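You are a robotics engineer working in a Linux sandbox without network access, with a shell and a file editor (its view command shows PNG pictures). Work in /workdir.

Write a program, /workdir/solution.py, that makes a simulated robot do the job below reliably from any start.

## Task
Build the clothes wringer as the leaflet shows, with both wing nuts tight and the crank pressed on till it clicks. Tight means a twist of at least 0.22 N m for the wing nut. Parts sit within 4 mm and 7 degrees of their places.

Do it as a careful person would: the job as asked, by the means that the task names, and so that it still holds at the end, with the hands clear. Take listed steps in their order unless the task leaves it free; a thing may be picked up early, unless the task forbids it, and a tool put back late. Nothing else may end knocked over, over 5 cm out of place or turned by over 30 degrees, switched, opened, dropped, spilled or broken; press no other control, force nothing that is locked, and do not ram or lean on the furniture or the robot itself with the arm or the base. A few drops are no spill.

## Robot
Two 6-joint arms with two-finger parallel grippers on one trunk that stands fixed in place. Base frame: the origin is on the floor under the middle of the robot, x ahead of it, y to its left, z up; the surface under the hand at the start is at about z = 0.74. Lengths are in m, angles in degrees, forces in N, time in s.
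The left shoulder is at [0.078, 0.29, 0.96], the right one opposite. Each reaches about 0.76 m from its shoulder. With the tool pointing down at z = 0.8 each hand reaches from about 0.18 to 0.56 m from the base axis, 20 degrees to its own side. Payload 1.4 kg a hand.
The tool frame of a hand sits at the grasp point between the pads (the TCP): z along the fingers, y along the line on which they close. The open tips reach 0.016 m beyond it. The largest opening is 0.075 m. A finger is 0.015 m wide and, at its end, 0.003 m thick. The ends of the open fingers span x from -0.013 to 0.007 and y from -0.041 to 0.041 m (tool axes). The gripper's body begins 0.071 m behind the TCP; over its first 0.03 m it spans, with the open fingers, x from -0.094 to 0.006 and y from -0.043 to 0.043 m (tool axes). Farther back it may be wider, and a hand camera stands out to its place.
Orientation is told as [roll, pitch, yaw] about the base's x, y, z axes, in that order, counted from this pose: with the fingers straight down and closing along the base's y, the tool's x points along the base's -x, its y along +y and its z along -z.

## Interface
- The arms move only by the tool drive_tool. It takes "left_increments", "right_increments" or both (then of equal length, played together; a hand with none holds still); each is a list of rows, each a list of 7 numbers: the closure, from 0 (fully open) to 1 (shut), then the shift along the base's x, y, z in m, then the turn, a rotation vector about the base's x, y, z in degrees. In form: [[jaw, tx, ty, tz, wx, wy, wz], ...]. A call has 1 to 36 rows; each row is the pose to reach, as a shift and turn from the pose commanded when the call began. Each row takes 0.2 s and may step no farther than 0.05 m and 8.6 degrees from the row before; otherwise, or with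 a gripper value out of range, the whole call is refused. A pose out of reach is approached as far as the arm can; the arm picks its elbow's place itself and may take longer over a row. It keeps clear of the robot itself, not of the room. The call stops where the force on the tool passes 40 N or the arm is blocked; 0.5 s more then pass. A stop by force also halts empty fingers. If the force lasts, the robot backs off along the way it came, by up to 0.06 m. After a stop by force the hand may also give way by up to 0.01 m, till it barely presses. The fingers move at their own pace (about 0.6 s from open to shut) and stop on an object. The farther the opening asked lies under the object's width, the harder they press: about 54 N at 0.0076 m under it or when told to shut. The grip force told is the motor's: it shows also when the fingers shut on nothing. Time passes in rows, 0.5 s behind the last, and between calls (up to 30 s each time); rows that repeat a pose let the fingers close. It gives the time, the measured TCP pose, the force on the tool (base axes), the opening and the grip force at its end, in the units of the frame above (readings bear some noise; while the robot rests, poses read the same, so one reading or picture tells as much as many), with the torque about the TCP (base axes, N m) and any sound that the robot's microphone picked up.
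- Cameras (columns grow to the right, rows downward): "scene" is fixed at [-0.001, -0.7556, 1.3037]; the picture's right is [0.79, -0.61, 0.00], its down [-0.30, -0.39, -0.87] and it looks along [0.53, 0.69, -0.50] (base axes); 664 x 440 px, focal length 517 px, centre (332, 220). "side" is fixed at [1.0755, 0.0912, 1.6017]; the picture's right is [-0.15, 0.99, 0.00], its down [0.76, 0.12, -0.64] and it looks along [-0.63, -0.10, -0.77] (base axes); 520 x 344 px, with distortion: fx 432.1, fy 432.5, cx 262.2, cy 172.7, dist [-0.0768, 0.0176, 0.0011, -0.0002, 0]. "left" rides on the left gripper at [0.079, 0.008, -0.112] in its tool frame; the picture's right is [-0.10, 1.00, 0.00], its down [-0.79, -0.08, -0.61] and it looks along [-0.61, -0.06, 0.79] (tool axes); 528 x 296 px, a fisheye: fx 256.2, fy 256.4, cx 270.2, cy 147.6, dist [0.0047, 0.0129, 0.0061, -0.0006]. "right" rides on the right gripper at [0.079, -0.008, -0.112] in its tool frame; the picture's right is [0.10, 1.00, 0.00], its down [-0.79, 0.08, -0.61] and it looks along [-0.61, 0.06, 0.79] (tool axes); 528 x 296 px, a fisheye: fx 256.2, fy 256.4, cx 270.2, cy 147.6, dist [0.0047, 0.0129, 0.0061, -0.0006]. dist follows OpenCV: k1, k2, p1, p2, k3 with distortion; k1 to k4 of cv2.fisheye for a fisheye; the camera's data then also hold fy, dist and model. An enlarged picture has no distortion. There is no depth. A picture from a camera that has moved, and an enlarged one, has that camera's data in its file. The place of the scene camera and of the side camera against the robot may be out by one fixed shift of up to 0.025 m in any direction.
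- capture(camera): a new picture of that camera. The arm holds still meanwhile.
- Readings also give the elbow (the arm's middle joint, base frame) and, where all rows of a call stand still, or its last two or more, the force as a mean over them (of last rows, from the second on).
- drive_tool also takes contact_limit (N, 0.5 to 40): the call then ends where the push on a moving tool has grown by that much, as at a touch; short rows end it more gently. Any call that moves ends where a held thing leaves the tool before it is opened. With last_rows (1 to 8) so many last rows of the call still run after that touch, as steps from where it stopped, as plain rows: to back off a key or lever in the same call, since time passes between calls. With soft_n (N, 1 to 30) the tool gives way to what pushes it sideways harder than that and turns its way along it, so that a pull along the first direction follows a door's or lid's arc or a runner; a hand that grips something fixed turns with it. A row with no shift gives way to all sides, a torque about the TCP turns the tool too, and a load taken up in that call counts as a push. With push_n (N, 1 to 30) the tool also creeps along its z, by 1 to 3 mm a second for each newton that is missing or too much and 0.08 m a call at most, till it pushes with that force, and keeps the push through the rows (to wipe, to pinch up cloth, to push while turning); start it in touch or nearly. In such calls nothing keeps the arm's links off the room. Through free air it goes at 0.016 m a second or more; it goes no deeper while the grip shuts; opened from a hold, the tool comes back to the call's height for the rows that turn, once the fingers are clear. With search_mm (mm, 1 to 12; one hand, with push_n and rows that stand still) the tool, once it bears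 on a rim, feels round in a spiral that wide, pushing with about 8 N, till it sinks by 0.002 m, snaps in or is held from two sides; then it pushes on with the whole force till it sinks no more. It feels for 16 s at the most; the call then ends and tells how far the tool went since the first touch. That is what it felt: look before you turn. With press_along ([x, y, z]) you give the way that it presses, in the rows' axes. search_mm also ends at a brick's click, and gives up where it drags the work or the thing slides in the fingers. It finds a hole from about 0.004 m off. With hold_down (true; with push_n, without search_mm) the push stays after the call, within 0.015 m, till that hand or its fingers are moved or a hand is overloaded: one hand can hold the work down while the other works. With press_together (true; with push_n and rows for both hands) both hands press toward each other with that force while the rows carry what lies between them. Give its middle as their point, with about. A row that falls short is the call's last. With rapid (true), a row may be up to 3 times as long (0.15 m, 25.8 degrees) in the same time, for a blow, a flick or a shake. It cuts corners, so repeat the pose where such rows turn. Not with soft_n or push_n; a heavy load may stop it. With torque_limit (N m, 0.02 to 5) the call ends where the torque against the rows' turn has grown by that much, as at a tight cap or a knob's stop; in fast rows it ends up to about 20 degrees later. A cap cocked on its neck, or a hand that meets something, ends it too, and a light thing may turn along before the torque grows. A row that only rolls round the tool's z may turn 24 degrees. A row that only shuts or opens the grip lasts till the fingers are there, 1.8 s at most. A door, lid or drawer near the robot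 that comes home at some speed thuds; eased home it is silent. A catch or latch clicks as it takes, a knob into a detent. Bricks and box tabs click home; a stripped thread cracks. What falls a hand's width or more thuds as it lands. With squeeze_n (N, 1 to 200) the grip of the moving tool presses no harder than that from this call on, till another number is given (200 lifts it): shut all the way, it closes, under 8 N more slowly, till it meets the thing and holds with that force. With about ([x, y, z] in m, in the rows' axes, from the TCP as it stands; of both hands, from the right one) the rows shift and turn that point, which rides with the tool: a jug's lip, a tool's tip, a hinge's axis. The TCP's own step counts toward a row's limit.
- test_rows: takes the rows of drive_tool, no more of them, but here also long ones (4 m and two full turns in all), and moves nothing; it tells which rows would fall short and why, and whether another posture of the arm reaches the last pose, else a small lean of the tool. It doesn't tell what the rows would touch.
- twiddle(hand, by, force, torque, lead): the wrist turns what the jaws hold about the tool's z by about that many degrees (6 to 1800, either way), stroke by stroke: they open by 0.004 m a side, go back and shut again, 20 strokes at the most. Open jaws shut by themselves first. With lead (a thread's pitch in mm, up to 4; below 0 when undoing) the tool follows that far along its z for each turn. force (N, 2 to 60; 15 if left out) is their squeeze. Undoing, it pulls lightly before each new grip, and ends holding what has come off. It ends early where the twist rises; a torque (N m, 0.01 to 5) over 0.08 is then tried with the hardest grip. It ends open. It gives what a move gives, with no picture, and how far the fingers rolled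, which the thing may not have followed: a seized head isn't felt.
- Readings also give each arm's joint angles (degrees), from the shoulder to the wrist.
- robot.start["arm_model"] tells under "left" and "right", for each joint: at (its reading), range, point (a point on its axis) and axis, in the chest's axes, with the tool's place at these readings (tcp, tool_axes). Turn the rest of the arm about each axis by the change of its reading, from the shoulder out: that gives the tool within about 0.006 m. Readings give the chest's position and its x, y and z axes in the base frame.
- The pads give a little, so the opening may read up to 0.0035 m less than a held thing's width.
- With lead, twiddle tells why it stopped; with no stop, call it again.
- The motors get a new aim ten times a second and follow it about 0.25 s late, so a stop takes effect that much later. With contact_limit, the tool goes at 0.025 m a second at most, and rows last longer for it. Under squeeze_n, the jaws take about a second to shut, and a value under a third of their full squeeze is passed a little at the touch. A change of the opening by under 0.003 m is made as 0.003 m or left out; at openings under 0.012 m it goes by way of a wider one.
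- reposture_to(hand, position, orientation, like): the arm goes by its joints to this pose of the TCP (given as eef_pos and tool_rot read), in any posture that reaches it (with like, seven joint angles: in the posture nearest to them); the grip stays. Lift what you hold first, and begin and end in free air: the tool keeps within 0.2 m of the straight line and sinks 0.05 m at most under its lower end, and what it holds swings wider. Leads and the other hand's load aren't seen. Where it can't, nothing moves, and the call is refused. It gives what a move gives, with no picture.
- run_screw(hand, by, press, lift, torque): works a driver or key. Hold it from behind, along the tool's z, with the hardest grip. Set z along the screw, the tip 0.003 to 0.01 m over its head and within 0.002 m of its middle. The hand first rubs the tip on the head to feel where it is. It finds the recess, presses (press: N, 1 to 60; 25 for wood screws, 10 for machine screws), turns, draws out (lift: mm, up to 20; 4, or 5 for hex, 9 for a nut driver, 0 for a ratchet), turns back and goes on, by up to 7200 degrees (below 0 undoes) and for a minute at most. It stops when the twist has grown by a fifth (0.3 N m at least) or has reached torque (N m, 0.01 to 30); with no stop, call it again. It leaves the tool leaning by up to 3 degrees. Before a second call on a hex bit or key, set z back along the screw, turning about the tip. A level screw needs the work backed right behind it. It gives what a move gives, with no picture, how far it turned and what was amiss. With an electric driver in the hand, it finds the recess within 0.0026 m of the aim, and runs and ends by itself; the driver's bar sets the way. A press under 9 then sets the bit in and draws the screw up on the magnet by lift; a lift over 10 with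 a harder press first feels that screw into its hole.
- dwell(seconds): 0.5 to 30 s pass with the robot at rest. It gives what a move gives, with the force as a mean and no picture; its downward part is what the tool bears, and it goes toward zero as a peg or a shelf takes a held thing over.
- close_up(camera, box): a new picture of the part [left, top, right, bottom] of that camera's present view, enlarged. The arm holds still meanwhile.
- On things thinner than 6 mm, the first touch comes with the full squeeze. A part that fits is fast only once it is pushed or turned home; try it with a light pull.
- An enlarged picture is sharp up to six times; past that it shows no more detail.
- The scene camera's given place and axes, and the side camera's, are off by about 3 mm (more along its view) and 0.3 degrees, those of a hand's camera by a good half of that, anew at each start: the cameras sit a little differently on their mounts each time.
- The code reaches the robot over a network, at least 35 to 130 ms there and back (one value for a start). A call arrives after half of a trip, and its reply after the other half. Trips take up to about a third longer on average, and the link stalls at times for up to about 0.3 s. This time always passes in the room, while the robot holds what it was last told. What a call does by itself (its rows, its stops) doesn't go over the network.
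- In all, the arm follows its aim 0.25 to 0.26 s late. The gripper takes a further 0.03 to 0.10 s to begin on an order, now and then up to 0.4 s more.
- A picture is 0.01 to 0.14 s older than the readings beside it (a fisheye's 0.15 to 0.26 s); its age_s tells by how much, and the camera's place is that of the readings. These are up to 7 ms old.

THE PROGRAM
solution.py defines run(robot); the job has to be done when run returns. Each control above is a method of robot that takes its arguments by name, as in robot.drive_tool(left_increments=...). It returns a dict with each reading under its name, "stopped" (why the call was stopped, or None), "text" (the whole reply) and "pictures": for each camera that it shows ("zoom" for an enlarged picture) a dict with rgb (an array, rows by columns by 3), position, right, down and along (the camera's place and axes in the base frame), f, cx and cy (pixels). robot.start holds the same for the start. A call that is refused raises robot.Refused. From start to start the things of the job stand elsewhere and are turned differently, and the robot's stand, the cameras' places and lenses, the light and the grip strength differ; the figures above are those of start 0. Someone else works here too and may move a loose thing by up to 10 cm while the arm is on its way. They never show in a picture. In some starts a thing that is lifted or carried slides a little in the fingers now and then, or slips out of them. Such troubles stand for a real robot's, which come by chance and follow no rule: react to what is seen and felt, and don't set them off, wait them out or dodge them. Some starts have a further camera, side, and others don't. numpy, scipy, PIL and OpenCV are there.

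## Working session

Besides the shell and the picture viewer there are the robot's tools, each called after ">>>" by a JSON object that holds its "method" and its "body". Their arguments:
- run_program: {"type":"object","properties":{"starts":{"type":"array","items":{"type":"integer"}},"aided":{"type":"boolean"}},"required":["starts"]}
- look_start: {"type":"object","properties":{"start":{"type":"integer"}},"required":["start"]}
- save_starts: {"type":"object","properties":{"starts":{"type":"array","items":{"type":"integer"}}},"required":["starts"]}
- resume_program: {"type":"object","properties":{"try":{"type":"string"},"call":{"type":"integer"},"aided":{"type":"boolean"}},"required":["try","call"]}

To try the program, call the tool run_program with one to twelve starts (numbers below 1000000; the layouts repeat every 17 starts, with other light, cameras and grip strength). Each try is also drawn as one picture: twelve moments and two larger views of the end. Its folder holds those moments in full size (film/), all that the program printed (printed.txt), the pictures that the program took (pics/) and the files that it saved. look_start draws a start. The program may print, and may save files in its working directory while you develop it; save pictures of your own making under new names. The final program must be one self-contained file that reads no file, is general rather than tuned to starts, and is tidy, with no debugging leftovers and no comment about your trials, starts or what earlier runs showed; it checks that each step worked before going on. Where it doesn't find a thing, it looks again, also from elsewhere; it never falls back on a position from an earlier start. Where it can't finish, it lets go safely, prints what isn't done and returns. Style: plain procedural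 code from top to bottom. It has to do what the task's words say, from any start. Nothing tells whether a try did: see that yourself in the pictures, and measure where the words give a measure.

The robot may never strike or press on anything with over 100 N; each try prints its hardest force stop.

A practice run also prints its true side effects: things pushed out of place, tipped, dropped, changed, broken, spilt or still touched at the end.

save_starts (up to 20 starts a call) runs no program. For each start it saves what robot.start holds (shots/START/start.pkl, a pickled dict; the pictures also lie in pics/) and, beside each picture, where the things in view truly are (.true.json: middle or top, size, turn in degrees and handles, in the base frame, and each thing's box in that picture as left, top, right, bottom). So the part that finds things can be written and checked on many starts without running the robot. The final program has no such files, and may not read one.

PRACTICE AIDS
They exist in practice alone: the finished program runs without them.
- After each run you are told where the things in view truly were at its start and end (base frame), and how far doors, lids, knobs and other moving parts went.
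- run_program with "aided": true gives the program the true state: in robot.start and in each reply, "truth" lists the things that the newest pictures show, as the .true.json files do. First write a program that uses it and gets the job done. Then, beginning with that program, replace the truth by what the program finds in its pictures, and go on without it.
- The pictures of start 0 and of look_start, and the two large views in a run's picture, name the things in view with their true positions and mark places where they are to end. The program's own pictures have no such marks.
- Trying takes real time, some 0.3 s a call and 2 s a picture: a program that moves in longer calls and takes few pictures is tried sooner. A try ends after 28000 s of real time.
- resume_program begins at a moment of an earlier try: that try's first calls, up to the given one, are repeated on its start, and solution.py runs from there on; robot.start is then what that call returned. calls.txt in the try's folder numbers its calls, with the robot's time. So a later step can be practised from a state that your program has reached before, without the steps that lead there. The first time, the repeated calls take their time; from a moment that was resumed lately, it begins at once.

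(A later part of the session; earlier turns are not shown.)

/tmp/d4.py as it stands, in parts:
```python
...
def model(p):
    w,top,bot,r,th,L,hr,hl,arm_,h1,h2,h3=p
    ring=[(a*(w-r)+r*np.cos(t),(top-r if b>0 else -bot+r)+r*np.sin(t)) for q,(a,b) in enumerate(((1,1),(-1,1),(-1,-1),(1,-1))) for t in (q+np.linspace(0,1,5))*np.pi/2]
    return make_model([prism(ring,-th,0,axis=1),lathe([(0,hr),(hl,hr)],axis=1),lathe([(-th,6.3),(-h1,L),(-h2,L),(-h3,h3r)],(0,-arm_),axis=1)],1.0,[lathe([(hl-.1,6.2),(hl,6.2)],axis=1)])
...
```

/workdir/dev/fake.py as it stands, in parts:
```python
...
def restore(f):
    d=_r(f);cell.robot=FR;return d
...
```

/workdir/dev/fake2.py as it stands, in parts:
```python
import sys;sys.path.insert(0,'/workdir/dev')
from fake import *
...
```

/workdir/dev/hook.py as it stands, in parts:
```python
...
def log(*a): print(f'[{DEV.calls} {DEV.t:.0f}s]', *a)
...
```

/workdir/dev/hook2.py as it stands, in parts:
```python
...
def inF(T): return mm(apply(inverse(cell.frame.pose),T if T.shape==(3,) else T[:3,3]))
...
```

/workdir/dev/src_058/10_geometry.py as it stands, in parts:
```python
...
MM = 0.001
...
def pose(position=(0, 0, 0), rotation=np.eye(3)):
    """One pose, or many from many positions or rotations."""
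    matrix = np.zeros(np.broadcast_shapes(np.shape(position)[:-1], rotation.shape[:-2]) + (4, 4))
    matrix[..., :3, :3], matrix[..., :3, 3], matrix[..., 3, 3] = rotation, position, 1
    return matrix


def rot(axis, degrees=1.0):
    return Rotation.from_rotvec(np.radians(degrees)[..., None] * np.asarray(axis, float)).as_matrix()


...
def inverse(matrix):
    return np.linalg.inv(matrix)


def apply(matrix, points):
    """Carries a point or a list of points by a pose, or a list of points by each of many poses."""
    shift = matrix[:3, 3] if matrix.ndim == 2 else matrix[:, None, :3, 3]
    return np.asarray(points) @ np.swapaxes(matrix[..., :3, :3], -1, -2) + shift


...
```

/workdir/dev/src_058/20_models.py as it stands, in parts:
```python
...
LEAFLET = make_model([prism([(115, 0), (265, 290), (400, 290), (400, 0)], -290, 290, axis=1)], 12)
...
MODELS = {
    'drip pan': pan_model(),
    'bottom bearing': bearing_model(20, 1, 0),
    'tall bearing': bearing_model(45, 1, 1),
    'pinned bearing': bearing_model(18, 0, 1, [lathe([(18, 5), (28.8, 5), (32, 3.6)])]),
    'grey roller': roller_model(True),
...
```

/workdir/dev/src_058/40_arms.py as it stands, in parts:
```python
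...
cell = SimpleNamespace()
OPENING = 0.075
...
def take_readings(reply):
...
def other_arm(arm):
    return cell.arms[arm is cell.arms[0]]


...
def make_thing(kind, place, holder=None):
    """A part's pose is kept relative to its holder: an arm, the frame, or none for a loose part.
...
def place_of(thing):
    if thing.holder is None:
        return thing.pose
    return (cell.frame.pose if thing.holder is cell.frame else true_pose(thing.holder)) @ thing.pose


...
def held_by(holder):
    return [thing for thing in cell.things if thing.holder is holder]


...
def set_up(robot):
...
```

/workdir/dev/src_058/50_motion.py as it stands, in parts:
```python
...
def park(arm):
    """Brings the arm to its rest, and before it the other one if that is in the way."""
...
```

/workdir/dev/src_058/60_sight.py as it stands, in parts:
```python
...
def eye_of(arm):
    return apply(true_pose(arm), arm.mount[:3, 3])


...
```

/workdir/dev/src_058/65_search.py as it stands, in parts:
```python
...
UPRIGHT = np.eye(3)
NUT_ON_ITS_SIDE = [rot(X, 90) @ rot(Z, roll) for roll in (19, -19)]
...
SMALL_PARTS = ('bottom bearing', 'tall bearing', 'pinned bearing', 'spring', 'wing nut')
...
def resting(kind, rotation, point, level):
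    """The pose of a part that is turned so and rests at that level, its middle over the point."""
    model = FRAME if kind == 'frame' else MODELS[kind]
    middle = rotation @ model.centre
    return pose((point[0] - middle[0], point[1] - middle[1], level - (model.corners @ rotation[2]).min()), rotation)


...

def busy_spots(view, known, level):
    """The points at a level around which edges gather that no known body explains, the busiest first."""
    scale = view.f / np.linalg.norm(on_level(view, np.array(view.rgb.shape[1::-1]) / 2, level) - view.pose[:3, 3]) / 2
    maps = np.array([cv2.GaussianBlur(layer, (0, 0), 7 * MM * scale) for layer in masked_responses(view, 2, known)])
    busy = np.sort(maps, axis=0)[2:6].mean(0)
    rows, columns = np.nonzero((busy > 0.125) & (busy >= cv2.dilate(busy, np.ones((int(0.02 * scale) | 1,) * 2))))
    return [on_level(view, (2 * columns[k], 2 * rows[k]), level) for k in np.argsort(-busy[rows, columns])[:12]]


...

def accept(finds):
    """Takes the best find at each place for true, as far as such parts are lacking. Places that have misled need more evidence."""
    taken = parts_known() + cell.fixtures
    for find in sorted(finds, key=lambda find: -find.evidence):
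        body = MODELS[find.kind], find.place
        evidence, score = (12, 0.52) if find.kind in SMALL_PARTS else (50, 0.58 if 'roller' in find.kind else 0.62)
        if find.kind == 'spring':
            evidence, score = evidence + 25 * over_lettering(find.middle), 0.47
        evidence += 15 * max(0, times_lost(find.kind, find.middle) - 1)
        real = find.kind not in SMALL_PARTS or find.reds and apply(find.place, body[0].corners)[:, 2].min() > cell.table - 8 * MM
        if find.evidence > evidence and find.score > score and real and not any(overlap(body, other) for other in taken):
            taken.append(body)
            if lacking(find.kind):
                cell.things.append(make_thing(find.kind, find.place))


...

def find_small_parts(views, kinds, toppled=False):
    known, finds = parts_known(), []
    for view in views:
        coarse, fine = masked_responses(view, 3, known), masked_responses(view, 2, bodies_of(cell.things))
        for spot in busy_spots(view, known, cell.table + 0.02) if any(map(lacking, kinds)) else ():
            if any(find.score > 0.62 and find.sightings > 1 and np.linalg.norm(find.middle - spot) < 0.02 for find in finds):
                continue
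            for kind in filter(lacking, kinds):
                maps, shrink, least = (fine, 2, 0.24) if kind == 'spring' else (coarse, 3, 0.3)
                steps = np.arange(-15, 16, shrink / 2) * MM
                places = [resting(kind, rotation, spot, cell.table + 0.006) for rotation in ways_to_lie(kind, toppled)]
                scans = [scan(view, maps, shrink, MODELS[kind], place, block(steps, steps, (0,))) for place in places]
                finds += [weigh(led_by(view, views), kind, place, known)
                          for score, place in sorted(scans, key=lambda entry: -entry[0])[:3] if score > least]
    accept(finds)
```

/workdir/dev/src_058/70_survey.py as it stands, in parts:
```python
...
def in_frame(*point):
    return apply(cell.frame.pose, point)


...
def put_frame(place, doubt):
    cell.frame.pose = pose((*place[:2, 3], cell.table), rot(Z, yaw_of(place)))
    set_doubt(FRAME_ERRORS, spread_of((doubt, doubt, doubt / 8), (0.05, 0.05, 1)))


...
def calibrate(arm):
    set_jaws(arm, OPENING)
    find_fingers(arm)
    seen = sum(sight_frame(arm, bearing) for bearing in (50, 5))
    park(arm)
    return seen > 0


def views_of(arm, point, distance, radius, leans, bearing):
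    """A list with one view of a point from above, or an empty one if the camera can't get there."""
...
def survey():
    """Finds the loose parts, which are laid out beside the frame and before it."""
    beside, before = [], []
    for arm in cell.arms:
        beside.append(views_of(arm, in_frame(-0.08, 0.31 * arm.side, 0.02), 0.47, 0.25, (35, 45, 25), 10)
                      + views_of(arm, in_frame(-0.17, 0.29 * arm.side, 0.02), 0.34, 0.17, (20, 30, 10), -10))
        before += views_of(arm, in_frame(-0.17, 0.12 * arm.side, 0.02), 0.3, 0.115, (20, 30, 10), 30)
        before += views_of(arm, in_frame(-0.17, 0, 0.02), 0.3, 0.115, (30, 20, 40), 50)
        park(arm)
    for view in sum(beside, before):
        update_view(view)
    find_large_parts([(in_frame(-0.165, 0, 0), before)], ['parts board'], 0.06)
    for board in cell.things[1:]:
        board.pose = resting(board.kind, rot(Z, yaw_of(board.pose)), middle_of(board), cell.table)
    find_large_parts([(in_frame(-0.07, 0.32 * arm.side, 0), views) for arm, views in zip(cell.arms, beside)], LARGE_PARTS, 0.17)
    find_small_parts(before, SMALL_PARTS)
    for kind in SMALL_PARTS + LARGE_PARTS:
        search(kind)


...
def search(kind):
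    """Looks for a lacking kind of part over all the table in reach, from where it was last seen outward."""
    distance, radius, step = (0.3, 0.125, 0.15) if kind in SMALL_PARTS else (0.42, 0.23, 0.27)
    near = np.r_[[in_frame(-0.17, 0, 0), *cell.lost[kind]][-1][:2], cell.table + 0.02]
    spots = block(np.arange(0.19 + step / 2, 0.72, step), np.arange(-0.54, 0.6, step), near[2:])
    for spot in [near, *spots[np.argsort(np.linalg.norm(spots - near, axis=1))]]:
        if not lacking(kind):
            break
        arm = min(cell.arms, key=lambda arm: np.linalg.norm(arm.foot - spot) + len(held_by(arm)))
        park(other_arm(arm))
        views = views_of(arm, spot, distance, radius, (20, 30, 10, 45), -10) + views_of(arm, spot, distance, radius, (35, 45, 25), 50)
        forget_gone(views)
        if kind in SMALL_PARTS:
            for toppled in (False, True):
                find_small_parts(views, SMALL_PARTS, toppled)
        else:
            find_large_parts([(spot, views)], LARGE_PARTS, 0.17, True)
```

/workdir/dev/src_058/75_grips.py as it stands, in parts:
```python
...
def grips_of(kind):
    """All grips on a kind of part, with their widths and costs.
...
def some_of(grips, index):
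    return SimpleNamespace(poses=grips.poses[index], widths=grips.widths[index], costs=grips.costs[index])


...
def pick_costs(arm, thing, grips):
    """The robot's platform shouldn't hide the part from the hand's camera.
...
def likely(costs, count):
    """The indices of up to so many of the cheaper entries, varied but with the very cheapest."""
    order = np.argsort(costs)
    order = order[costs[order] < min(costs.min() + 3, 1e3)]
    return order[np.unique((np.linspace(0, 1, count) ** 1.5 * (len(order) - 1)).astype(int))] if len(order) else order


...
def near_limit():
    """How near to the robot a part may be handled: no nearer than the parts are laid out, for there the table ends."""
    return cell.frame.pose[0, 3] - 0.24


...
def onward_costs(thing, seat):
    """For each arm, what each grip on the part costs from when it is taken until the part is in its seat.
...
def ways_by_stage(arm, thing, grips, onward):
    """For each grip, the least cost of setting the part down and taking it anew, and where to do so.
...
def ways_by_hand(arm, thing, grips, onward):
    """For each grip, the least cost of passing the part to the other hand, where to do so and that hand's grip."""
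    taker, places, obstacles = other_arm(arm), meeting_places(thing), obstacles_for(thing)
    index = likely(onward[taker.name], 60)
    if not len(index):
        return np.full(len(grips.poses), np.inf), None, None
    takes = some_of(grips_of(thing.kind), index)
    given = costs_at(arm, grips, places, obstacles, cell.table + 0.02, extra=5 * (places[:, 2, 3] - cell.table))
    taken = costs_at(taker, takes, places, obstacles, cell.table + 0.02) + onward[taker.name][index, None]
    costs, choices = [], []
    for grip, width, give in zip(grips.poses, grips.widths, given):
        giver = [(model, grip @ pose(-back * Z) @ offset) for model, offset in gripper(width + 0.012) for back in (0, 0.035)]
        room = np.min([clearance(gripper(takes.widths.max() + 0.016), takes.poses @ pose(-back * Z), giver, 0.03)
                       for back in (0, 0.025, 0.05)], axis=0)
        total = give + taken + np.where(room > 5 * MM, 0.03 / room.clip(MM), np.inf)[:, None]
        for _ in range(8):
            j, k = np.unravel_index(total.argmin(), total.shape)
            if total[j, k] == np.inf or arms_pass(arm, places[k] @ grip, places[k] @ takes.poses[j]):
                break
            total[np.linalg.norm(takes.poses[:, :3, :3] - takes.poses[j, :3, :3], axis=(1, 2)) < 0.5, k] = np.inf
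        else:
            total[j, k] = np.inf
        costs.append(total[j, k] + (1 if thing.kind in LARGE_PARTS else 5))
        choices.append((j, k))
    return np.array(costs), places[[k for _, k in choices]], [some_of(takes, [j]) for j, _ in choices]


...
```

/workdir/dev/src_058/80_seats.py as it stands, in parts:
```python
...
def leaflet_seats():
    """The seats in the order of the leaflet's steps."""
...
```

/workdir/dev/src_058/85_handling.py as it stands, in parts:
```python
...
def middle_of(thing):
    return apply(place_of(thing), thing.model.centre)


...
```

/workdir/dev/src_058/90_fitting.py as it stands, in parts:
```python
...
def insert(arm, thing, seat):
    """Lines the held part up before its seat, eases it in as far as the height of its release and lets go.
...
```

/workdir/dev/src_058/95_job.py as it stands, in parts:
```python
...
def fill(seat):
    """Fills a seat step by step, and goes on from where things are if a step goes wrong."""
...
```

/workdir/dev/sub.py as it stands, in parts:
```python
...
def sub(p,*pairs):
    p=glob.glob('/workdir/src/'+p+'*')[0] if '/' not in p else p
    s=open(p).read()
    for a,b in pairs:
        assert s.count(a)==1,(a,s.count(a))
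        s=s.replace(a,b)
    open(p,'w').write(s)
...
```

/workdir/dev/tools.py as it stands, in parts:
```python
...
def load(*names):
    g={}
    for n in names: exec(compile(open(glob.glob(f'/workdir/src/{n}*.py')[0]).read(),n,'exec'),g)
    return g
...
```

```bash
cd /workdir; grep -h " caught" runs/05[2-7]*/out.txt | awk '{print $4,$5}' | cut -c1-14| sort | uniq -c | sort -rn | head -5; grep -h " caught" runs/05[2-7]*/out.txt | head -30 | cut -c1-150;  grep -h -B10 -A8 " caught" runs/057_start124/out.txt | cut -c1-190 | head -40
```

```text
     33 True [
      4 True [-0.8
      3 True [0.1
      3 True [-0.6
      3 True [-0.4
[568 971s]  caught True [-2.5 -0.7 -0.9] [ 0.05 -0.11  0.03]
[761 1367s]  caught True [-1.1  0.9  0.5] [0.05 0.02 0.03]
[570 1006s]  caught True [-0.5 -1.1  0. ] [0.   0.03 0.1 ]
[804 1486s]  caught True [-1.3 -0.4  1.1] [0.1  0.01 0.04]
[562 974s]  caught True [-2.7  0.2 -0.3] [0.01 0.01 0.06]
[753 1380s]  caught True [-0.1 -1.4  0.9] [0.12 0.02 0.08]
[540 898s]  caught True [-0.6 -1.   0.3] [ 0.02 -0.02  0.06]
[756 1339s]  caught True [0.4 0.3 3.2] [0.1  0.02 0.06]
[638 1102s]  caught True [-2.1 -0.5 -0.7] [ 0.02 -0.09  0.05]
[854 1526s]  caught True [0.1 1.4 2.4] [0.13 0.01 0.1 ]
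[508 874s]  caught True [ 0.2 -0.4  0.8] [ 0.01 -0.04  0.06]
[720 1277s]  caught True [ 0.3 -0.5  0.3] [ 0.03 -0.02  0.06]
[581 1010s]  caught True [-1.5 -0.5 -0.2] [ 0.01 -0.02  0.07]
[823 1492s]  caught True [3.5 0.6 1.9] [-0.02  0.06  0.11]
[534 918s]  caught True [-1.2 -0.8  0.5] [-0.03 -0.19  0.06]
[652 1344s]  caught True [ 0.2 -1.9 -1.6] [ 0.04 -0.04  0.06]
[846 1744s]  caught True [1.1 0.5 2. ] [0.04 0.   0.08]
[591 1072s]  caught True [ 2.6 -0.3  1.9] [0.07 0.08 0.09]
[783 1469s]  caught True [2.4 2.2 4.8] [0.17 0.19 0.03]
[551 934s]  caught True [-0.1 -1.5  0.3] [ 0.02 -0.03  0.08]
[789 1417s]  caught True [2.  0.2 3. ] [ 0.1  -0.02  0.02]
[554 947s]  caught True [ 1.2 -1.   1.3] [0.09 0.03 0.05]
[766 1361s]  caught True [2.7 1.5 2.8] [0.04 0.18 0.1 ]
[571 961s]  caught True [ 4.5 -1.7  3. ] [0.09 0.09 0.04]
[769 1343s]  caught True [-0.6  0.4  1.3] [ 0.   -0.03  0.07]
[561 1011s]  caught True [ 1.6 -1.8  1.9] [-0.02  0.03  0.06]
[746 1386s]  caught True [ 0.   0.5 -0.5] [-0.07  0.01  0.05]
[645 1145s]  caught True [ 0.  -0.8 -0.3] [ 0.05 -0.01  0.11]
[852 1572s]  caught True [4.4 2.1 4.1] [0.15 0.21 0.06]
[596 1053s]  caught True [ 1.8 -1.4  3.1] [-0.03  0.03  0.04]
[558 1023s]  fit l frame 0.86 n66 x6 e27 [ 0.3 -0.1  1.9] [-0.1 -0.   0.1]
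[558 1023s]  fit l wing nut 0.69 n81 x0 e22 [ 0.2  0.  -0.1] [-0.1 -0.2  0. ]
[559 1023s]  fit r frame 0.52 n64 x1 e6 [ 0.4 -0.5  0.3] [0.1 0.5 0.1]
[559 1023s]  fit r wing nut 0.70 n99 x1 e28 [ 0.2 -0.3  0.4] [-0.1  0.1 -0.1]
[559 1023s]  M lr   L12 [-20.8 125.8 209. ] [0.  0.  0.2] v [0.6]  F [-0. -0.  1.]
[561 1026s]  fit l frame 0.87 n62 x0 e28 [-0.2 -0.  -0.5] [-0.1 -0.1  0. ]
[561 1026s]  fit l wing nut 0.67 n82 x0 e21 [ 0.1 -0.  -0. ] [-0.2 -0.1 -0. ]
[562 1026s]  fit r frame 0.65 n61 x4 e13 [-0.3  0.6 -1.9] [-0.  -0.1 -1. ]
[562 1026s]  fit r wing nut 0.70 n100 x1 e27 [ 0.4 -0.4  0.5] [ 0.1 -0.  -0.2]
[562 1026s]  M lr   L4 [-20.1 125.9 204.2] [-0.1 -0.   0.3] v [0.6]  F [-0. -0.  1.]
[565 1033s]  caught True [-0.2 -1.6 -1.8] [0.01 0.02 0.06]
[568 1036s]  fit l wing nut 0.27 n167 x45 e-40 [-9.1 -7.9 -1.9] [  0.1   0.5 -28.2]
[568 1036s]  fit l wing nut 0.34 n144 x8 e-13 [-1.5 -0.5  1.5] [ 0.1  0.2 27.1]
[568 1036s]  fit l wing nut 0.65 n144 x10 e29 [-1.3 -1.4  1.4] [ 0.5  0.7 30.5]
[568 1036s]  fit l wing nut 0.64 n144 x1 e32 [-0.7 -0.4  1.4] [0.2 0.6 0.5]
[568 1036s]  fit l wing nut 0.64 n144 x9 e29 [ 0.4 -0.3  1.4] [ -0.1   0.5 -29.5]
[568 1036s]  fit l wing nut 0.36 n145 x13 e-13 [-0.1 -0.1  1.4] [ -0.   -0.1 -35.4]
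[568 1036s]  fit l wing nut 0.64 n144 x1 e32 [-0.7 -0.4  1.4] [0.2 0.6 0.5]
[568 1036s]  fit l wing nut 0.64 n144 x1 e32 [-0.7 -0.4  1.4] [0.2 0.6 0.5]
--
[769 1427s]  fit l wing nut 0.57 n88 x1 e13 [ 0.4 -0.  -0.3] [-0.1 -0.3  0.1]
[769 1427s]  fit l wing nut 0.69 n99 x1 e26 BOLD [ 0.3  0.  -0.3] [-1.2 -6.7  0.4]
[770 1427s]  fit r frame 0.64 n112 x2 e24 [-0.3 -1.2  0.7] [0.  0.2 1. ]
[770 1427s]  fit r wing nut 0.83 n11 x0 e4 [-0.3  0.1 -0.1] [0.  0.1 0. ]
[770 1427s]  M lr   L12 [  21.  -126.4  204.4] [-1.  -5.9  0. ] v [0.6]  F [ 1. -2.  0.]
[772 1429s]  fit l frame 0.76 n66 x1 e22 [-0.8  0.3  0.2] [ 0.   0.1 -0.1]
[772 1429s]  fit l wing nut 0.68 n99 x0 e26 [0.  0.  0.1] [-0.1 -0.1  0.3]
[773 1429s]  fit r frame 0.61 n135 x1 e25 [-0.6 -0.7  0.4] [-0.2  0.4  0.9]
[773 1429s]  fit r wing nut 0.82 n11 x0 e4 [-0.2  0.3 -0.1] [ 0.  0. -0.]
[773 1429s]  M lr   L4 [  21.  -126.4  204.3] [-1.2 -6.1  0.1] v [0.6]  F [ 1. -4.  1.]
[776 1436s]  caught True [ 4.3 -1.9  6.7] [0.07 0.18 0.07]
[777 1438s] SOUND left hand out of reach, approached as far as the arm can: row 1 (row 1: the arm can't take that pose from this posture; short by 0.0 m and 4.0 degrees)
wing nut: the left arm fell short of its goal
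[779 1442s] RECOVER
[781 1445s] SOUND left hand out of reach, approached as far as the arm can: row 1 (row 1: the arm can't take that pose from this posture; short by 0.0 m and 4.0 degrees)
wing nut: the left arm fell short of its goal
[783 1448s] RECOVER
[785 1450s] SOUND left hand out of reach, approached as far as the arm can: row 1 (row 1: the arm can't take that pose from this posture; short by 0.0 m and 3.0 degrees)
wing nut: the left arm fell short of its goal
```

```bash
cd /workdir; cat dev/sub.py; python3 - <<'E'
import sys; sys.path.insert(0,'/workdir/dev')
from sub import *
sub('65',
('''def accept(finds):''','''def supported(find):
    """Whether a small part could lie where it seems to: on the table, or on the bridge beside the studs."""
    lowest = apply(find.place, MODELS[find.kind].corners)[:, 2].min() - cell.table
    x, y, _ = apply(inverse(cell.frame.pose), find.middle) / MM
    return -8 * MM < lowest < 0.1 or lowest > 0.185 and abs(x) < 32 and abs(y) < 144 and np.hypot(x + 20.7 * np.sign(y), abs(y) - 126) > 5


def accept(finds):'''),
('''find.reds and apply(find.place, body[0].corners)[:, 2].min() > cell.table - 8 * MM''','''find.reds and supported(find)'''),
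('''def find_small_parts(views, kinds, toppled=False):
''','''def find_small_parts(views, kinds, level, toppled=False):
    """Looks for small parts whose middles lie near a level."""
'''),
('''busy_spots(view, known, cell.table + 0.02)''','''busy_spots(view, known, level)'''),
('''resting(kind, rotation, spot, cell.table + 0.006)''','''resting(kind, rotation, spot, level - 0.014)'''))
sub('70',
('''    find_small_parts(before, SMALL_PARTS)''','''    find_small_parts(before, SMALL_PARTS, cell.table + 0.02)'''),
('''    """Looks for a lacking kind of part over all the table in reach, from where it was last seen outward."""''',
 '''    """Looks for a lacking kind of part over all the table in reach, from where it was last seen outward; for a nut, first on the bridge."""'''),
('''    for spot in [near, *spots[np.argsort(np.linalg.norm(spots - near, axis=1))]]:''',
 '''    tops = [apply(place_of(thing), (0, y, 0.026)) for thing in held_by(cell.frame) for y in (0.09, 0, -0.09)
            if (thing.kind, kind) == ('bridge', 'wing nut')]
    for spot in [spot for some in (tops, [near], spots) for spot in sorted(some, key=lambda spot: np.linalg.norm(spot - near))]:'''),
('''find_small_parts(views, SMALL_PARTS, toppled)''','''find_small_parts(views, SMALL_PARTS, spot[2], toppled)'''))
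sub('75',
('''    """For each grip, the least cost of passing the part to the other hand, where to do so and that hand's grip."""''',
 '''    """For each grip, the least cost of passing the part to the other hand, where to do so and that hand's grip.

    Of places that are about as good, one well over the table is taken.
    """'''),
('''    costs, choices = [], []
''','''    brink = 25 * (near_limit() + 0.08 - places[:, 0] @ (*thing.model.centre, 1)).clip(0)
    costs, choices = [], []
'''),
('''total = give + taken + np.where''','''total = give + taken + brink + np.where'''),
('''costs.append(total[j, k] + (1''','''costs.append(total[j, k] - brink[k] + (1'''))
E
diff -r src dev/src_058 | head -80; grep -n "find_small_parts" dev/hook*.py src/*.py; cat dev/fake2.py; awk 'length>140' src/*.py | wc -l
```

```text
import glob
def sub(p,*pairs):
    p=glob.glob('/workdir/src/'+p+'*')[0] if '/' not in p else p
    s=open(p).read()
    for a,b in pairs:
        assert s.count(a)==1,(a,s.count(a))
        s=s.replace(a,b)
    open(p,'w').write(s)
def redef(p,name,new):
    """replace top-level def name by new text"""
    import re
    p=glob.glob('/workdir/src/'+p+'*')[0];s=open(p).read()
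    m=re.search(r'^(@cache\n)?def '+name+r'\(.*?(?=^\n\n\S|\Z)',s,re.S|re.M);assert m,name
    open(p,'w').write(s[:m.start()]+new.strip('\n')+'\n'+s[m.end():])
diff -r src/65_search.py dev/src_058/65_search.py
226,232d225
< def supported(find):
<     """Whether a small part could lie where it seems to: on the table, or on the bridge beside the studs."""
<     lowest = apply(find.place, MODELS[find.kind].corners)[:, 2].min() - cell.table
<     x, y, _ = apply(inverse(cell.frame.pose), find.middle) / MM
<     return -8 * MM < lowest < 0.1 or lowest > 0.185 and abs(x) < 32 and abs(y) < 144 and np.hypot(x + 20.7 * np.sign(y), abs(y) - 126) > 5
< 
< 
242c235
<         real = find.kind not in SMALL_PARTS or find.reds and supported(find)
---
>         real = find.kind not in SMALL_PARTS or find.reds and apply(find.place, body[0].corners)[:, 2].min() > cell.table - 8 * MM
280,281c273
< def find_small_parts(views, kinds, level, toppled=False):
<     """Looks for small parts whose middles lie near a level."""
---
> def find_small_parts(views, kinds, toppled=False):
285c277
<         for spot in busy_spots(view, known, level) if any(map(lacking, kinds)) else ():
---
>         for spot in busy_spots(view, known, cell.table + 0.02) if any(map(lacking, kinds)) else ():
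291c283
<                 places = [resting(kind, rotation, spot, level - 0.014) for rotation in ways_to_lie(kind, toppled)]
---
>                 places = [resting(kind, rotation, spot, cell.table + 0.006) for rotation in ways_to_lie(kind, toppled)]
diff -r src/70_survey.py dev/src_058/70_survey.py
100c100
<     find_small_parts(before, SMALL_PARTS, cell.table + 0.02)
---
>     find_small_parts(before, SMALL_PARTS)
125c125
<     """Looks for a lacking kind of part over all the table in reach, from where it was last seen outward; for a nut, first on the bridge."""
---
>     """Looks for a lacking kind of part over all the table in reach, from where it was last seen outward."""
129,131c129
<     tops = [apply(place_of(thing), (0, y, 0.026)) for thing in held_by(cell.frame) for y in (0.09, 0, -0.09)
<             if (thing.kind, kind) == ('bridge', 'wing nut')]
<     for spot in [spot for some in (tops, [near], spots) for spot in sorted(some, key=lambda spot: np.linalg.norm(spot - near))]:
---
>     for spot in [near, *spots[np.argsort(np.linalg.norm(spots - near, axis=1))]]:
140c138
<                 find_small_parts(views, SMALL_PARTS, spot[2], toppled)
---
>                 find_small_parts(views, SMALL_PARTS, toppled)
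diff -r src/75_grips.py dev/src_058/75_grips.py
254,257c254
<     """For each grip, the least cost of passing the part to the other hand, where to do so and that hand's grip.
< 
<     Of places that are about as good, one well over the table is taken.
<     """
---
>     """For each grip, the least cost of passing the part to the other hand, where to do so and that hand's grip."""
265d261
<     brink = 25 * (near_limit() + 0.08 - places[:, 0] @ (*thing.model.centre, 1)).clip(0)
271c267
<         total = give + taken + brink + np.where(room > 5 * MM, 0.03 / room.clip(MM), np.inf)[:, None]
---
>         total = give + taken + np.where(room > 5 * MM, 0.03 / room.clip(MM), np.inf)[:, None]
279c275
<         costs.append(total[j, k] - brink[k] + (1 if thing.kind in LARGE_PARTS else 5))
---
>         costs.append(total[j, k] + (1 if thing.kind in LARGE_PARTS else 5))
src/65_search.py:280:def find_small_parts(views, kinds, level, toppled=False):
src/70_survey.py:100:    find_small_parts(before, SMALL_PARTS, cell.table + 0.02)
src/70_survey.py:140:                find_small_parts(views, SMALL_PARTS, spot[2], toppled)
import sys;sys.path.insert(0,'/workdir/dev')
from fake import *
restore(sys.argv[1]);g['fresh_seats']()
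for seat in cell.seats[:int(sys.argv[2])]:
    if seat.part is None: g['fill'](seat)
4
```

```bash
cd /workdir; diff -rq src dev/src_058; grep -n "def supported" -A6 src/65_search.py; sed -n 122,143p src/70_survey.py; cat dev/build.py; grep -n "def restore" -A22 dev/hook.py; grep -n "def fresh_seats" -A10 dev/hook*.py
```

```text
Files src/65_search.py and dev/src_058/65_search.py differ
Files src/70_survey.py and dev/src_058/70_survey.py differ
Files src/75_grips.py and dev/src_058/75_grips.py differ
226:def supported(find):
227-    """Whether a small part could lie where it seems to: on the table, or on the bridge beside the studs."""
228-    lowest = apply(find.place, MODELS[find.kind].corners)[:, 2].min() - cell.table
229-    x, y, _ = apply(inverse(cell.frame.pose), find.middle) / MM
230-    return -8 * MM < lowest < 0.1 or lowest > 0.185 and abs(x) < 32 and abs(y) < 144 and np.hypot(x + 20.7 * np.sign(y), abs(y) - 126) > 5
231-
232-


def search(kind):
    """Looks for a lacking kind of part over all the table in reach, from where it was last seen outward; for a nut, first on the bridge."""
    distance, radius, step = (0.3, 0.125, 0.15) if kind in SMALL_PARTS else (0.42, 0.23, 0.27)
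    near = np.r_[[in_frame(-0.17, 0, 0), *cell.lost[kind]][-1][:2], cell.table + 0.02]
    spots = block(np.arange(0.19 + step / 2, 0.72, step), np.arange(-0.54, 0.6, step), near[2:])
    tops = [apply(place_of(thing), (0, y, 0.026)) for thing in held_by(cell.frame) for y in (0.09, 0, -0.09)
            if (thing.kind, kind) == ('bridge', 'wing nut')]
    for spot in [spot for some in (tops, [near], spots) for spot in sorted(some, key=lambda spot: np.linalg.norm(spot - near))]:
        if not lacking(kind):
            break
        arm = min(cell.arms, key=lambda arm: np.linalg.norm(arm.foot - spot) + len(held_by(arm)))
        park(other_arm(arm))
        views = views_of(arm, spot, distance, radius, (20, 30, 10, 45), -10) + views_of(arm, spot, distance, radius, (35, 45, 25), 50)
        forget_gone(views)
        if kind in SMALL_PARTS:
            for toppled in (False, True):
                find_small_parts(views, SMALL_PARTS, spot[2], toppled)
        else:
            find_large_parts([(spot, views)], LARGE_PARTS, 0.17, True)
import sys,glob
# usage: build.py final | [experiment.py] [resume-checkpoint]
src=''.join(open(f).read() for f in sorted(glob.glob('/workdir/src/*.py')))
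args=sys.argv[1:]
if args!=['final']:
    src+=open('/workdir/dev/hook.py').read()+open('/workdir/dev/hook2.py').read()
    ck=[a for a in args if ':' in a];R=None
    if ck:
        run,n=ck[0].split(':');R=glob.glob('/workdir/runs/%s*/st/*%04d.pkl'%(run,int(n)));R=sorted(R)[-1];print(R)
    src+=f'RESUME={R!r}\n'
    for a in args:
        if a.endswith('.py'): src+=open('/workdir/dev/'+a).read()
compile(src,'solution.py','exec');open('/workdir/solution.py','w').write(src)
21:def restore(f):
22-    d = undump(f); vars(cell).clear(); vars(cell).update(d['cell']); vars(cell).pop('mishaps', None)
23-    for a in cell.arms: vars(a).setdefault('tried', []); vars(a).setdefault('thrusts', []); vars(a).setdefault('sent', a.command)
24-    for t in cell.things: vars(t).setdefault('borne', 0.0); vars(t).setdefault('home', t.pose); vars(t).setdefault('spins', np.zeros(12)); vars(t).setdefault('as_taken', t.pose)
25-    vars(cell).setdefault('sounds', ''); vars(cell).setdefault('mishaps', (RuntimeError, ValueError, IndexError))
26-    vars(cell).setdefault('lost', {k: [] for k in MODELS})
27-    for v in d.get('views', []):
28-        v.tones = cv2.GaussianBlur(np.log(v.rgb.astype(np.float32) + 25), (0, 0), 0.7); v.responses = {}
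29-    return d
30-def fresh_seats():
31-    old = cell.seats; cell.seats = leaflet_seats()
32-    for a, b in zip(old, cell.seats): vars(b).update({k: v for k, v in vars(a).items() if k in ('part', 'done', 'goal', 'height', 'aside')})
33-def log(*a): print(f'[{DEV.calls} {DEV.t:.0f}s]', *a)
34-def mm(v): return np.round(np.asarray(v) * 1e3, 1)
35-def rel(a, b):
36-    s, w = difference(a, b); return f'{mm(s)} {np.round(w, 1)}'
37-TIME_CAP = 3000
38-class TimeUp(Exception): pass
39-class Proxy:
40-    def __init__(s, r): s.r = r; s.start = r.start; s.Refused = r.Refused
41-    def __getattr__(s, name):
42-        def f(**k):
43-            r = getattr(s.r, name)(**k); DEV.calls += 1; DEV.t = r.get('time_s', DEV.t); DEV.reply = r
dev/hook.py:30:def fresh_seats():
dev/hook.py-31-    old = cell.seats; cell.seats = leaflet_seats()
dev/hook.py-32-    for a, b in zip(old, cell.seats): vars(b).update({k: v for k, v in vars(a).items() if k in ('part', 'done', 'goal', 'height', 'aside')})
dev/hook.py-33-def log(*a): print(f'[{DEV.calls} {DEV.t:.0f}s]', *a)
dev/hook.py-34-def mm(v): return np.round(np.asarray(v) * 1e3, 1)
dev/hook.py-35-def rel(a, b):
dev/hook.py-36-    s, w = difference(a, b); return f'{mm(s)} {np.round(w, 1)}'
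dev/hook.py-37-TIME_CAP = 3000
dev/hook.py-38-class TimeUp(Exception): pass
dev/hook.py-39-class Proxy:
dev/hook.py-40-    def __init__(s, r): s.r = r; s.start = r.start; s.Refused = r.Refused
```

```bash
cd /workdir; cat > dev/u11.py <<'E'
import sys;sys.path.insert(0,'/workdir/dev')
from fake import *
restore(f'/workdir/ck/{sys.argv[1]}.pkl');cell.seats=leaflet_seats()
for k,seat in enumerate(cell.seats[:12]):
    th=[t for t in held_by(None) if t.kind==seat.kind][0];th.holder,th.pose,seat.part=cell.frame,seat.place,th;seat.done=True
bridge=cell.seats[11].part
for y in (.09,0,-.09):
    spot=apply(place_of(bridge),(0,y,.026));arm=min(cell.arms,key=lambda a:np.linalg.norm(a.foot-spot));park(other_arm(arm))
    for leans,b in (((20,30,10,45),-10),((35,45,25),50)):
        v=views_of(arm,spot,.3,.125,leans,b);print('RES view',y,arm.name,len(v),np.round(eye_of(arm)-spot,2))
for a in cell.arms: park(a)
nut=[t for t in held_by(None) if t.kind=='wing nut'][0]
rng=np.random.default_rng(1)
for n in range(6):
    R=rot(Z,rng.uniform(0,360))@[rot(X,120),NUT_ON_ITS_SIDE[0],UPRIGHT][n%3]
    nut.pose=resting('wing nut',R,in_frame(rng.uniform(-.012,.012),rng.uniform(.05,.1),0),cell.table+.197)
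    t=time.time();gr=grips_of('wing nut');on=onward_costs(nut,cell.seats[12]);out=[]
    for a in cell.arms:
        p=pick_costs(a,nut,gr);i=likely(p,150)
        st=(p[i]+ways_by_stage(a,nut,some_of(gr,i),on)[0]).min() if len(i) else np.inf
        out.append((a.name,int((p<np.inf).sum()),round(p.min(),1),round((p+on[a.name]-gr.costs).min(),1),round(st,1)))
    print('RES pick',n%3,out,round(time.time()-t))
E
export OMP_NUM_THREADS=1 OPENBLAS_NUM_THREADS=1; time (for s in 2 9; do python3 -u dev/u11.py $s > /tmp/c$s.txt 2>&1 & done; wait); grep -h "RES\|Error" /tmp/c2.txt /tmp/c9.txt | sed 's/np.float64//g' | cut -c1-170; grep -n "^def run" -A32 dev/hook*.py | cut -d- -f3- | head -60
```

```text
RES view 0.09 left 1 [-0.15 -0.03  0.26]
RES view 0.09 left 1 [-0.15  0.09  0.25]
RES view 0 left 1 [-0.15 -0.03  0.26]
RES view 0 left 1 [-0.15  0.09  0.25]
RES view -0.09 right 1 [-0.15  0.03  0.26]
RES view -0.09 right 1 [-0.15 -0.09  0.25]
RES pick 0 [('left', 5, (2.4), (inf), (11.8)), ('right', 0, (inf), (inf), inf)] 1
RES pick 1 [('left', 7, (1.6), (inf), (10.0)), ('right', 0, (inf), (inf), inf)] 1
RES pick 2 [('left', 46, (1.6), (2.5), (7.8)), ('right', 18, (3.5), (inf), (10.4))] 2
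RES pick 0 [('left', 3, (2.6), (inf), (inf)), ('right', 1, (3.0), (inf), (inf))] 1
RES pick 1 [('left', 20, (2.1), (6.3), (inf)), ('right', 1, (5.7), (inf), (inf))] 2
RES pick 2 [('left', 28, (1.5), (2.4), (7.4)), ('right', 6, (2.4), (inf), (inf))] 2
RES view 0.09 left 1 [-0.1   0.02  0.28]
RES view 0.09 left 1 [-0.11  0.13  0.25]
RES view 0 right 1 [-0.1  -0.02  0.28]
RES view 0 right 1 [-0.11 -0.13  0.25]
RES view -0.09 right 1 [-0.1   0.02  0.28]
RES view -0.09 right 1 [-0.11 -0.13  0.25]
RES pick 0 [('left', 12, (2.5), (inf), (10.0)), ('right', 6, (2.7), (inf), (inf))] 4
RES pick 1 [('left', 10, (1.8), (inf), (10.2)), ('right', 6, (2.0), (inf), (10.9))] 3
RES pick 2 [('left', 95, (1.5), (2.4), (7.2)), ('right', 36, (3.5), (4.6), (9.6))] 5
RES pick 0 [('left', 5, (2.7), (inf), (inf)), ('right', 9, (2.5), (9.5), (11.1))] 3
RES pick 1 [('left', 26, (2.0), (3.8), (11.9)), ('right', 6, (2.8), (inf), (inf))] 4
RES pick 2 [('left', 59, (1.5), (2.3), (7.2)), ('right', 62, (1.7), (2.7), (7.7))] 5
dev/hook.py:84:def run(robot):
    sys.stdout = open('out.txt', 'w', buffering=1); os.makedirs('ov', exist_ok=True); os.makedirs('st', exist_ok=True)
    hooks(); robot = Proxy(robot)
    try:
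        if RESUME:
            d = restore(RESUME); cell.robot = robot; cell.mishaps += (robot.Refused,); fresh_seats(); DEV.calls = d.get('calls') or int(RESUME[-8:-4])
        globals().get('experiment', _run)(robot)
    except Exception:
        traceback.print_exc(file=sys.stdout)
    flush_view(); log('END', f'wall {time.time() - DEV.t0:.0f} cpu {time.process_time():.0f}')
real	0m25.952s
user	0m32.879s
sys	0m2.539s
```

```bash
cd /workdir; grep -n "^def set_up" -A32 src/40_arms.py; grep -n "^def take_readings" -A14 src/40_arms.py; grep -n "^def make_thing" -A8 src/*.py | cut -d- -f3-
```

```text
189:def set_up(robot):
190-    cell.robot, cell.mishaps = robot, (RuntimeError, ValueError, IndexError, robot.Refused)
191-    cell.arms = [SimpleNamespace(name=name, side=side, foot=np.array([0.06, 0.3 * side, 0]) + robot.start['chest position'],
192-                                 errors=slice(number * ARM_ERRORS, (number + 1) * ARM_ERRORS), sag=np.zeros(6),
193-                                 play=np.zeros(6), thrusts=[], tried=[])
194-                 for number, (name, side) in enumerate((('left', 1), ('right', -1)))]
195-    cell.sounds = ''
196-    take_readings(robot.start)
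197-    for arm in cell.arms:
198-        arm.lens = robot.start['pictures'][arm.name]
199-        arm.mount = inverse(arm.reading) @ make_view(arm.lens).pose
200-        arm.command = arm.sent = arm.reading
201-        arm.opening, arm.seen_joints = min(arm.width, OPENING), arm.joints
202-    cell.doubt = np.diag(np.r_[arm_doubts(), arm_doubts(), np.zeros(12)] ** 2)
203-    cell.errors = np.zeros(len(cell.doubt))
204-    cell.frame, cell.subject, cell.things, cell.fixtures = None, None, [], [(STAND, np.eye(4))]
205-    cell.table, cell.lost = 0.74, {kind: [] for kind in MODELS}
63:def take_readings(reply):
64-    cell.sounds += reply['text'].partition('heard:')[2].partition('\n')[0]
65-    for arm in cell.arms:
66-        angles = Rotation.from_euler('xyz', reply[arm.name + '_tool_rot'], degrees=True)
67-        arm.reading = pose(reply[arm.name + '_eef_pos'], angles.as_matrix() @ TOOL_DOWN)
68-        arm.joints = joints_for(arm, arm.reading)
69-        arm.width = reply[arm.name + '_gripper_width']
70-        arm.force = np.array(reply[arm.name + '_wrist_force'])
71-        arm.torque = np.array(reply[arm.name + '_torque'])
72-
73-
74-def other_arm(arm):
75-    return cell.arms[arm is cell.arms[0]]
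76-
77-
src/40_arms.py:148:def make_thing(kind, place, holder=None):
    """A part's pose is kept relative to its holder: an arm, the frame, or none for a loose part.

    Home is where it last lay, borne the weight (N) with which it hangs on a hand.
    """
    return SimpleNamespace(kind=kind, model=FRAME if kind == 'frame' else MODELS[kind], pose=place, holder=holder,
                           home=place, borne=0.0, spins=np.zeros(len(COILS)))
```

>>> {"method": "save_starts", "body": {"starts": [121]}}

```text
shots/121: start.pkl, pics/000_scene.true.json, pics/000_right.true.json, pics/000_left.true.json, pics/000_side.true.json
```

```bash
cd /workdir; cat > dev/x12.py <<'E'
def experiment(robot):
    import pickle
    first = pickle.load(open('/workdir/shots/121/start.pkl', 'rb'))
    set_up(SimpleNamespace(start=first, Refused=robot.Refused)); cell.robot = robot
    take_readings(robot.drive_tool(left_increments=[[0, 0, 0, 0, 0, 0, 0]]))
    for arm in cell.arms:
        arm.command = arm.sent = arm.reading; arm.opening, arm.seen_joints = OPENING, arm.joints
    for way in (1, -1, 1, -1):
        r = robot.drive_tool(left_increments=[[0, 0, 0.03 * way, 0.01, 0, 0, 0]], contact_limit=0.5); take_readings(r); log('stop', r['stopped'])
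        if r['stopped']: break
    for arm in cell.arms: arm.command = arm.sent = arm.reading
    cell.seats = leaflet_seats()
    cell.frame = make_thing('frame', np.eye(4)); put_frame(pose((0.605, 0.06, 0.74)), 0.01); cell.things = [cell.frame]
    for seat in cell.seats[:12]:
        seat.part, seat.done = make_thing(seat.kind, seat.place, cell.frame), True; cell.things.append(seat.part)
    log('cal', [calibrate(arm) for arm in cell.arms]); cell.fixtures.append((LEAFLET, cell.frame.pose))
    cell.lost['wing nut'].append(in_frame(-0.02, 0.126, 0.2))
    survey()
    for t in held_by(None): log('LOOSE', t.kind, inF(middle_of(t)), np.round(t.pose[2, :3], 2))
    for seat in cell.seats[12:14]: fill(seat)
E
python3 dev/build.py x12.py; grep -n "inF" dev/hook*.py | head -2
```

```text
dev/hook2.py:3:def inF(T): return mm(apply(inverse(cell.frame.pose),T if T.shape==(3,) else T[:3,3]))
dev/hook2.py:13:    _wrap('take',lambda arm,thing,grip:log('TAKE',arm.name[0],thing.kind,inF(middle_of(thing)),f'w{grip.widths[0]*1e3:.0f}',say(place_of(thing)@grip.poses[0]),mm(apply(grip.poses[0],PAD_SPOT))),
```

>>> {"method": "resume_program", "body": {"try": "058_start121", "call": 651}}

```text
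start 121: the program ran to its end; ended at 1342 s after 64 calls; force stops 0; side effects: wr bridge is still touched; picture: runs/060_start121/film.png
truly, at the start (base frame, m): wringer frame middle [0.605, 0.06, 0.843], turned -90.0 degrees; drip pan middle [0.605, -0.177, 0.759], turned 0.0 degrees; bottom bearing middle [0.486, 0.042, 0.758], turned 123.0 degrees; tall bearing middle [0.492, 0.174, 0.77], turned 5.0 degrees; pinned bearing middle [0.383, -0.029, 0.764], turned 163.0 degrees; coil spring middle [0.385, 0.031, 0.763], turned 145.0 degrees; feed board middle [0.545, 0.435, 0.761], turned 0.0 degrees; bottom bearing middle [0.367, 0.08, 0.755], turned -157.0 degrees; tall bearing middle [0.473, -0.086, 0.77], turned -90.0 degrees; pinned bearing middle [0.473, -0.028, 0.764], turned -90.0 degrees; coil spring middle [0.427, 0.026, 0.763], turned 105.0 degrees; feed board middle [0.545, -0.368, 0.761], turned 0.0 degrees; grey roller middle [0.543, 0.276, 0.77], turned -90.0 degrees; cream roller middle [0.545, 0.356, 0.77], turned -90.0 degrees; red bridge middle [0.545, -0.285, 0.762], turned 0.0 degrees; wing nut middle [0.421, 0.163, 0.756], turned 138.0 degrees
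truly, at the end (base frame, m): wringer frame middle [0.605, 0.06, 0.843], turned -90.0 degrees; drip pan middle [0.605, 0.059, 0.764], turned 90.0 degrees; bottom bearing middle [0.606, 0.185, 0.82], turned 90.0 degrees; tall bearing middle [0.606, -0.065, 0.853], turned -90.0 degrees; pinned bearing middle [0.606, 0.185, 0.891], turned -90.0 degrees; coil spring middle [0.606, 0.186, 0.909], turned 159.0 degrees; feed board middle [0.545, 0.435, 0.761], turned 0.0 degrees; bottom bearing middle [0.606, -0.065, 0.82], turned 90.0 degrees; tall bearing middle [0.606, 0.186, 0.853], turned -90.0 degrees; pinned bearing middle [0.606, -0.065, 0.891], turned -90.0 degrees; coil spring middle [0.606, -0.065, 0.909], turned 64.0 degrees; feed board middle [0.545, -0.368, 0.761], turned 0.0 degrees; grey roller middle [0.606, 0.046, 0.83], turned 0.0 degrees; cream roller middle [0.606, 0.06, 0.875], turned 180.0 degrees; red bridge middle [0.606, 0.061, 0.931], turned 90.0 degrees; wing nut middle [0.608, 0.153, 0.944], turned -26.0 degrees
```

```bash
cd /workdir; ls runs | tail -3; cat runs/060_start121/printed.txt | head; grep -v " fit " runs/060_start121/out.txt | cut -c1-200 | tail -50
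```

```text
058_start145
058_start95
060_start121
[2 1151s] STOPPED stopped in row 1 (left hand): the force on the tool changed by as much as was asked; the commanded pose now lies on the row's line, as far along as the tool got
[2 1151s] stop stopped in row 1 (left hand): the force on the tool changed by as much as was asked; the commanded pose now lies on the row's line, as far along as the tool got
[16 1171s] cal [np.True_, np.True_]
[34 1198s] SEARCH wing nut
Traceback (most recent call last):
  File "solution.py", line 3024, in run
    globals().get('experiment', _run)(robot)
    ~~~~~~~~~~~~~~~~~~~~~~~~~~~~~~~~~^^^^^^^
  File "solution.py", line 3084, in experiment
    survey()
    ~~~~~~^^
  File "solution.py", line 3001, in g
    r = f(*a, **k)
  File "solution.py", line 1634, in survey
    search(kind)
    ~~~~~~^^^^^^
  File "solution.py", line 3001, in g
    r = f(*a, **k)
  File "solution.py", line 1668, in search
    views = views_of(arm, spot, distance, radius, (20, 30, 10, 45), -10) + views_of(arm, spot, distance, radius, (35, 45, 25), 50)
            ~~~~~~~~^^^^^^^^^^^^^^^^^^^^^^^^^^^^^^^^^^^^^^^^^^^^^^^^^^^^
  File "solution.py", line 1610, in views_of
    if not look_from(arm, point, distance, directions(leans, 180 - arm.side * (bearing + np.array([0, -20, 20, -45, 45, 80])))):
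           ~~~~~~~~~^^^^^^^^^^^^^^^^^^^^^^^^^^^^^^^^^^^^^^^^^^^^^^^^^^^^^^^^^^^^^^^^^^^^^^^^^^^^^^^^^^^^^^^^^^^^^^^^^^^^^^^^^^^
  File "solution.py", line 1222, in look_from
    travel(arm, tools[index], postures)
    ~~~~~~^^^^^^^^^^^^^^^^^^^^^^^^^^^^^
  File "solution.py", line 1038, in travel
    follow(arm, np.column_stack([np.interp(moments, times, column) for column in postures.T]), 0.048)
    ~~~~~~^^^^^^^^^^^^^^^^^^^^^^^^^^^^^^^^^^^^^^^^^^^^^^^^^^^^^^^^^^^^^^^^^^^^^^^^^^^^^^^^^^^^^^^^^^^
  File "solution.py", line 879, in follow
    raise RuntimeError(f'the {arm.name} arm fell short of its goal')
RuntimeError: the left arm fell short of its goal
[64 1342s] END wall 1235 cpu 98
```

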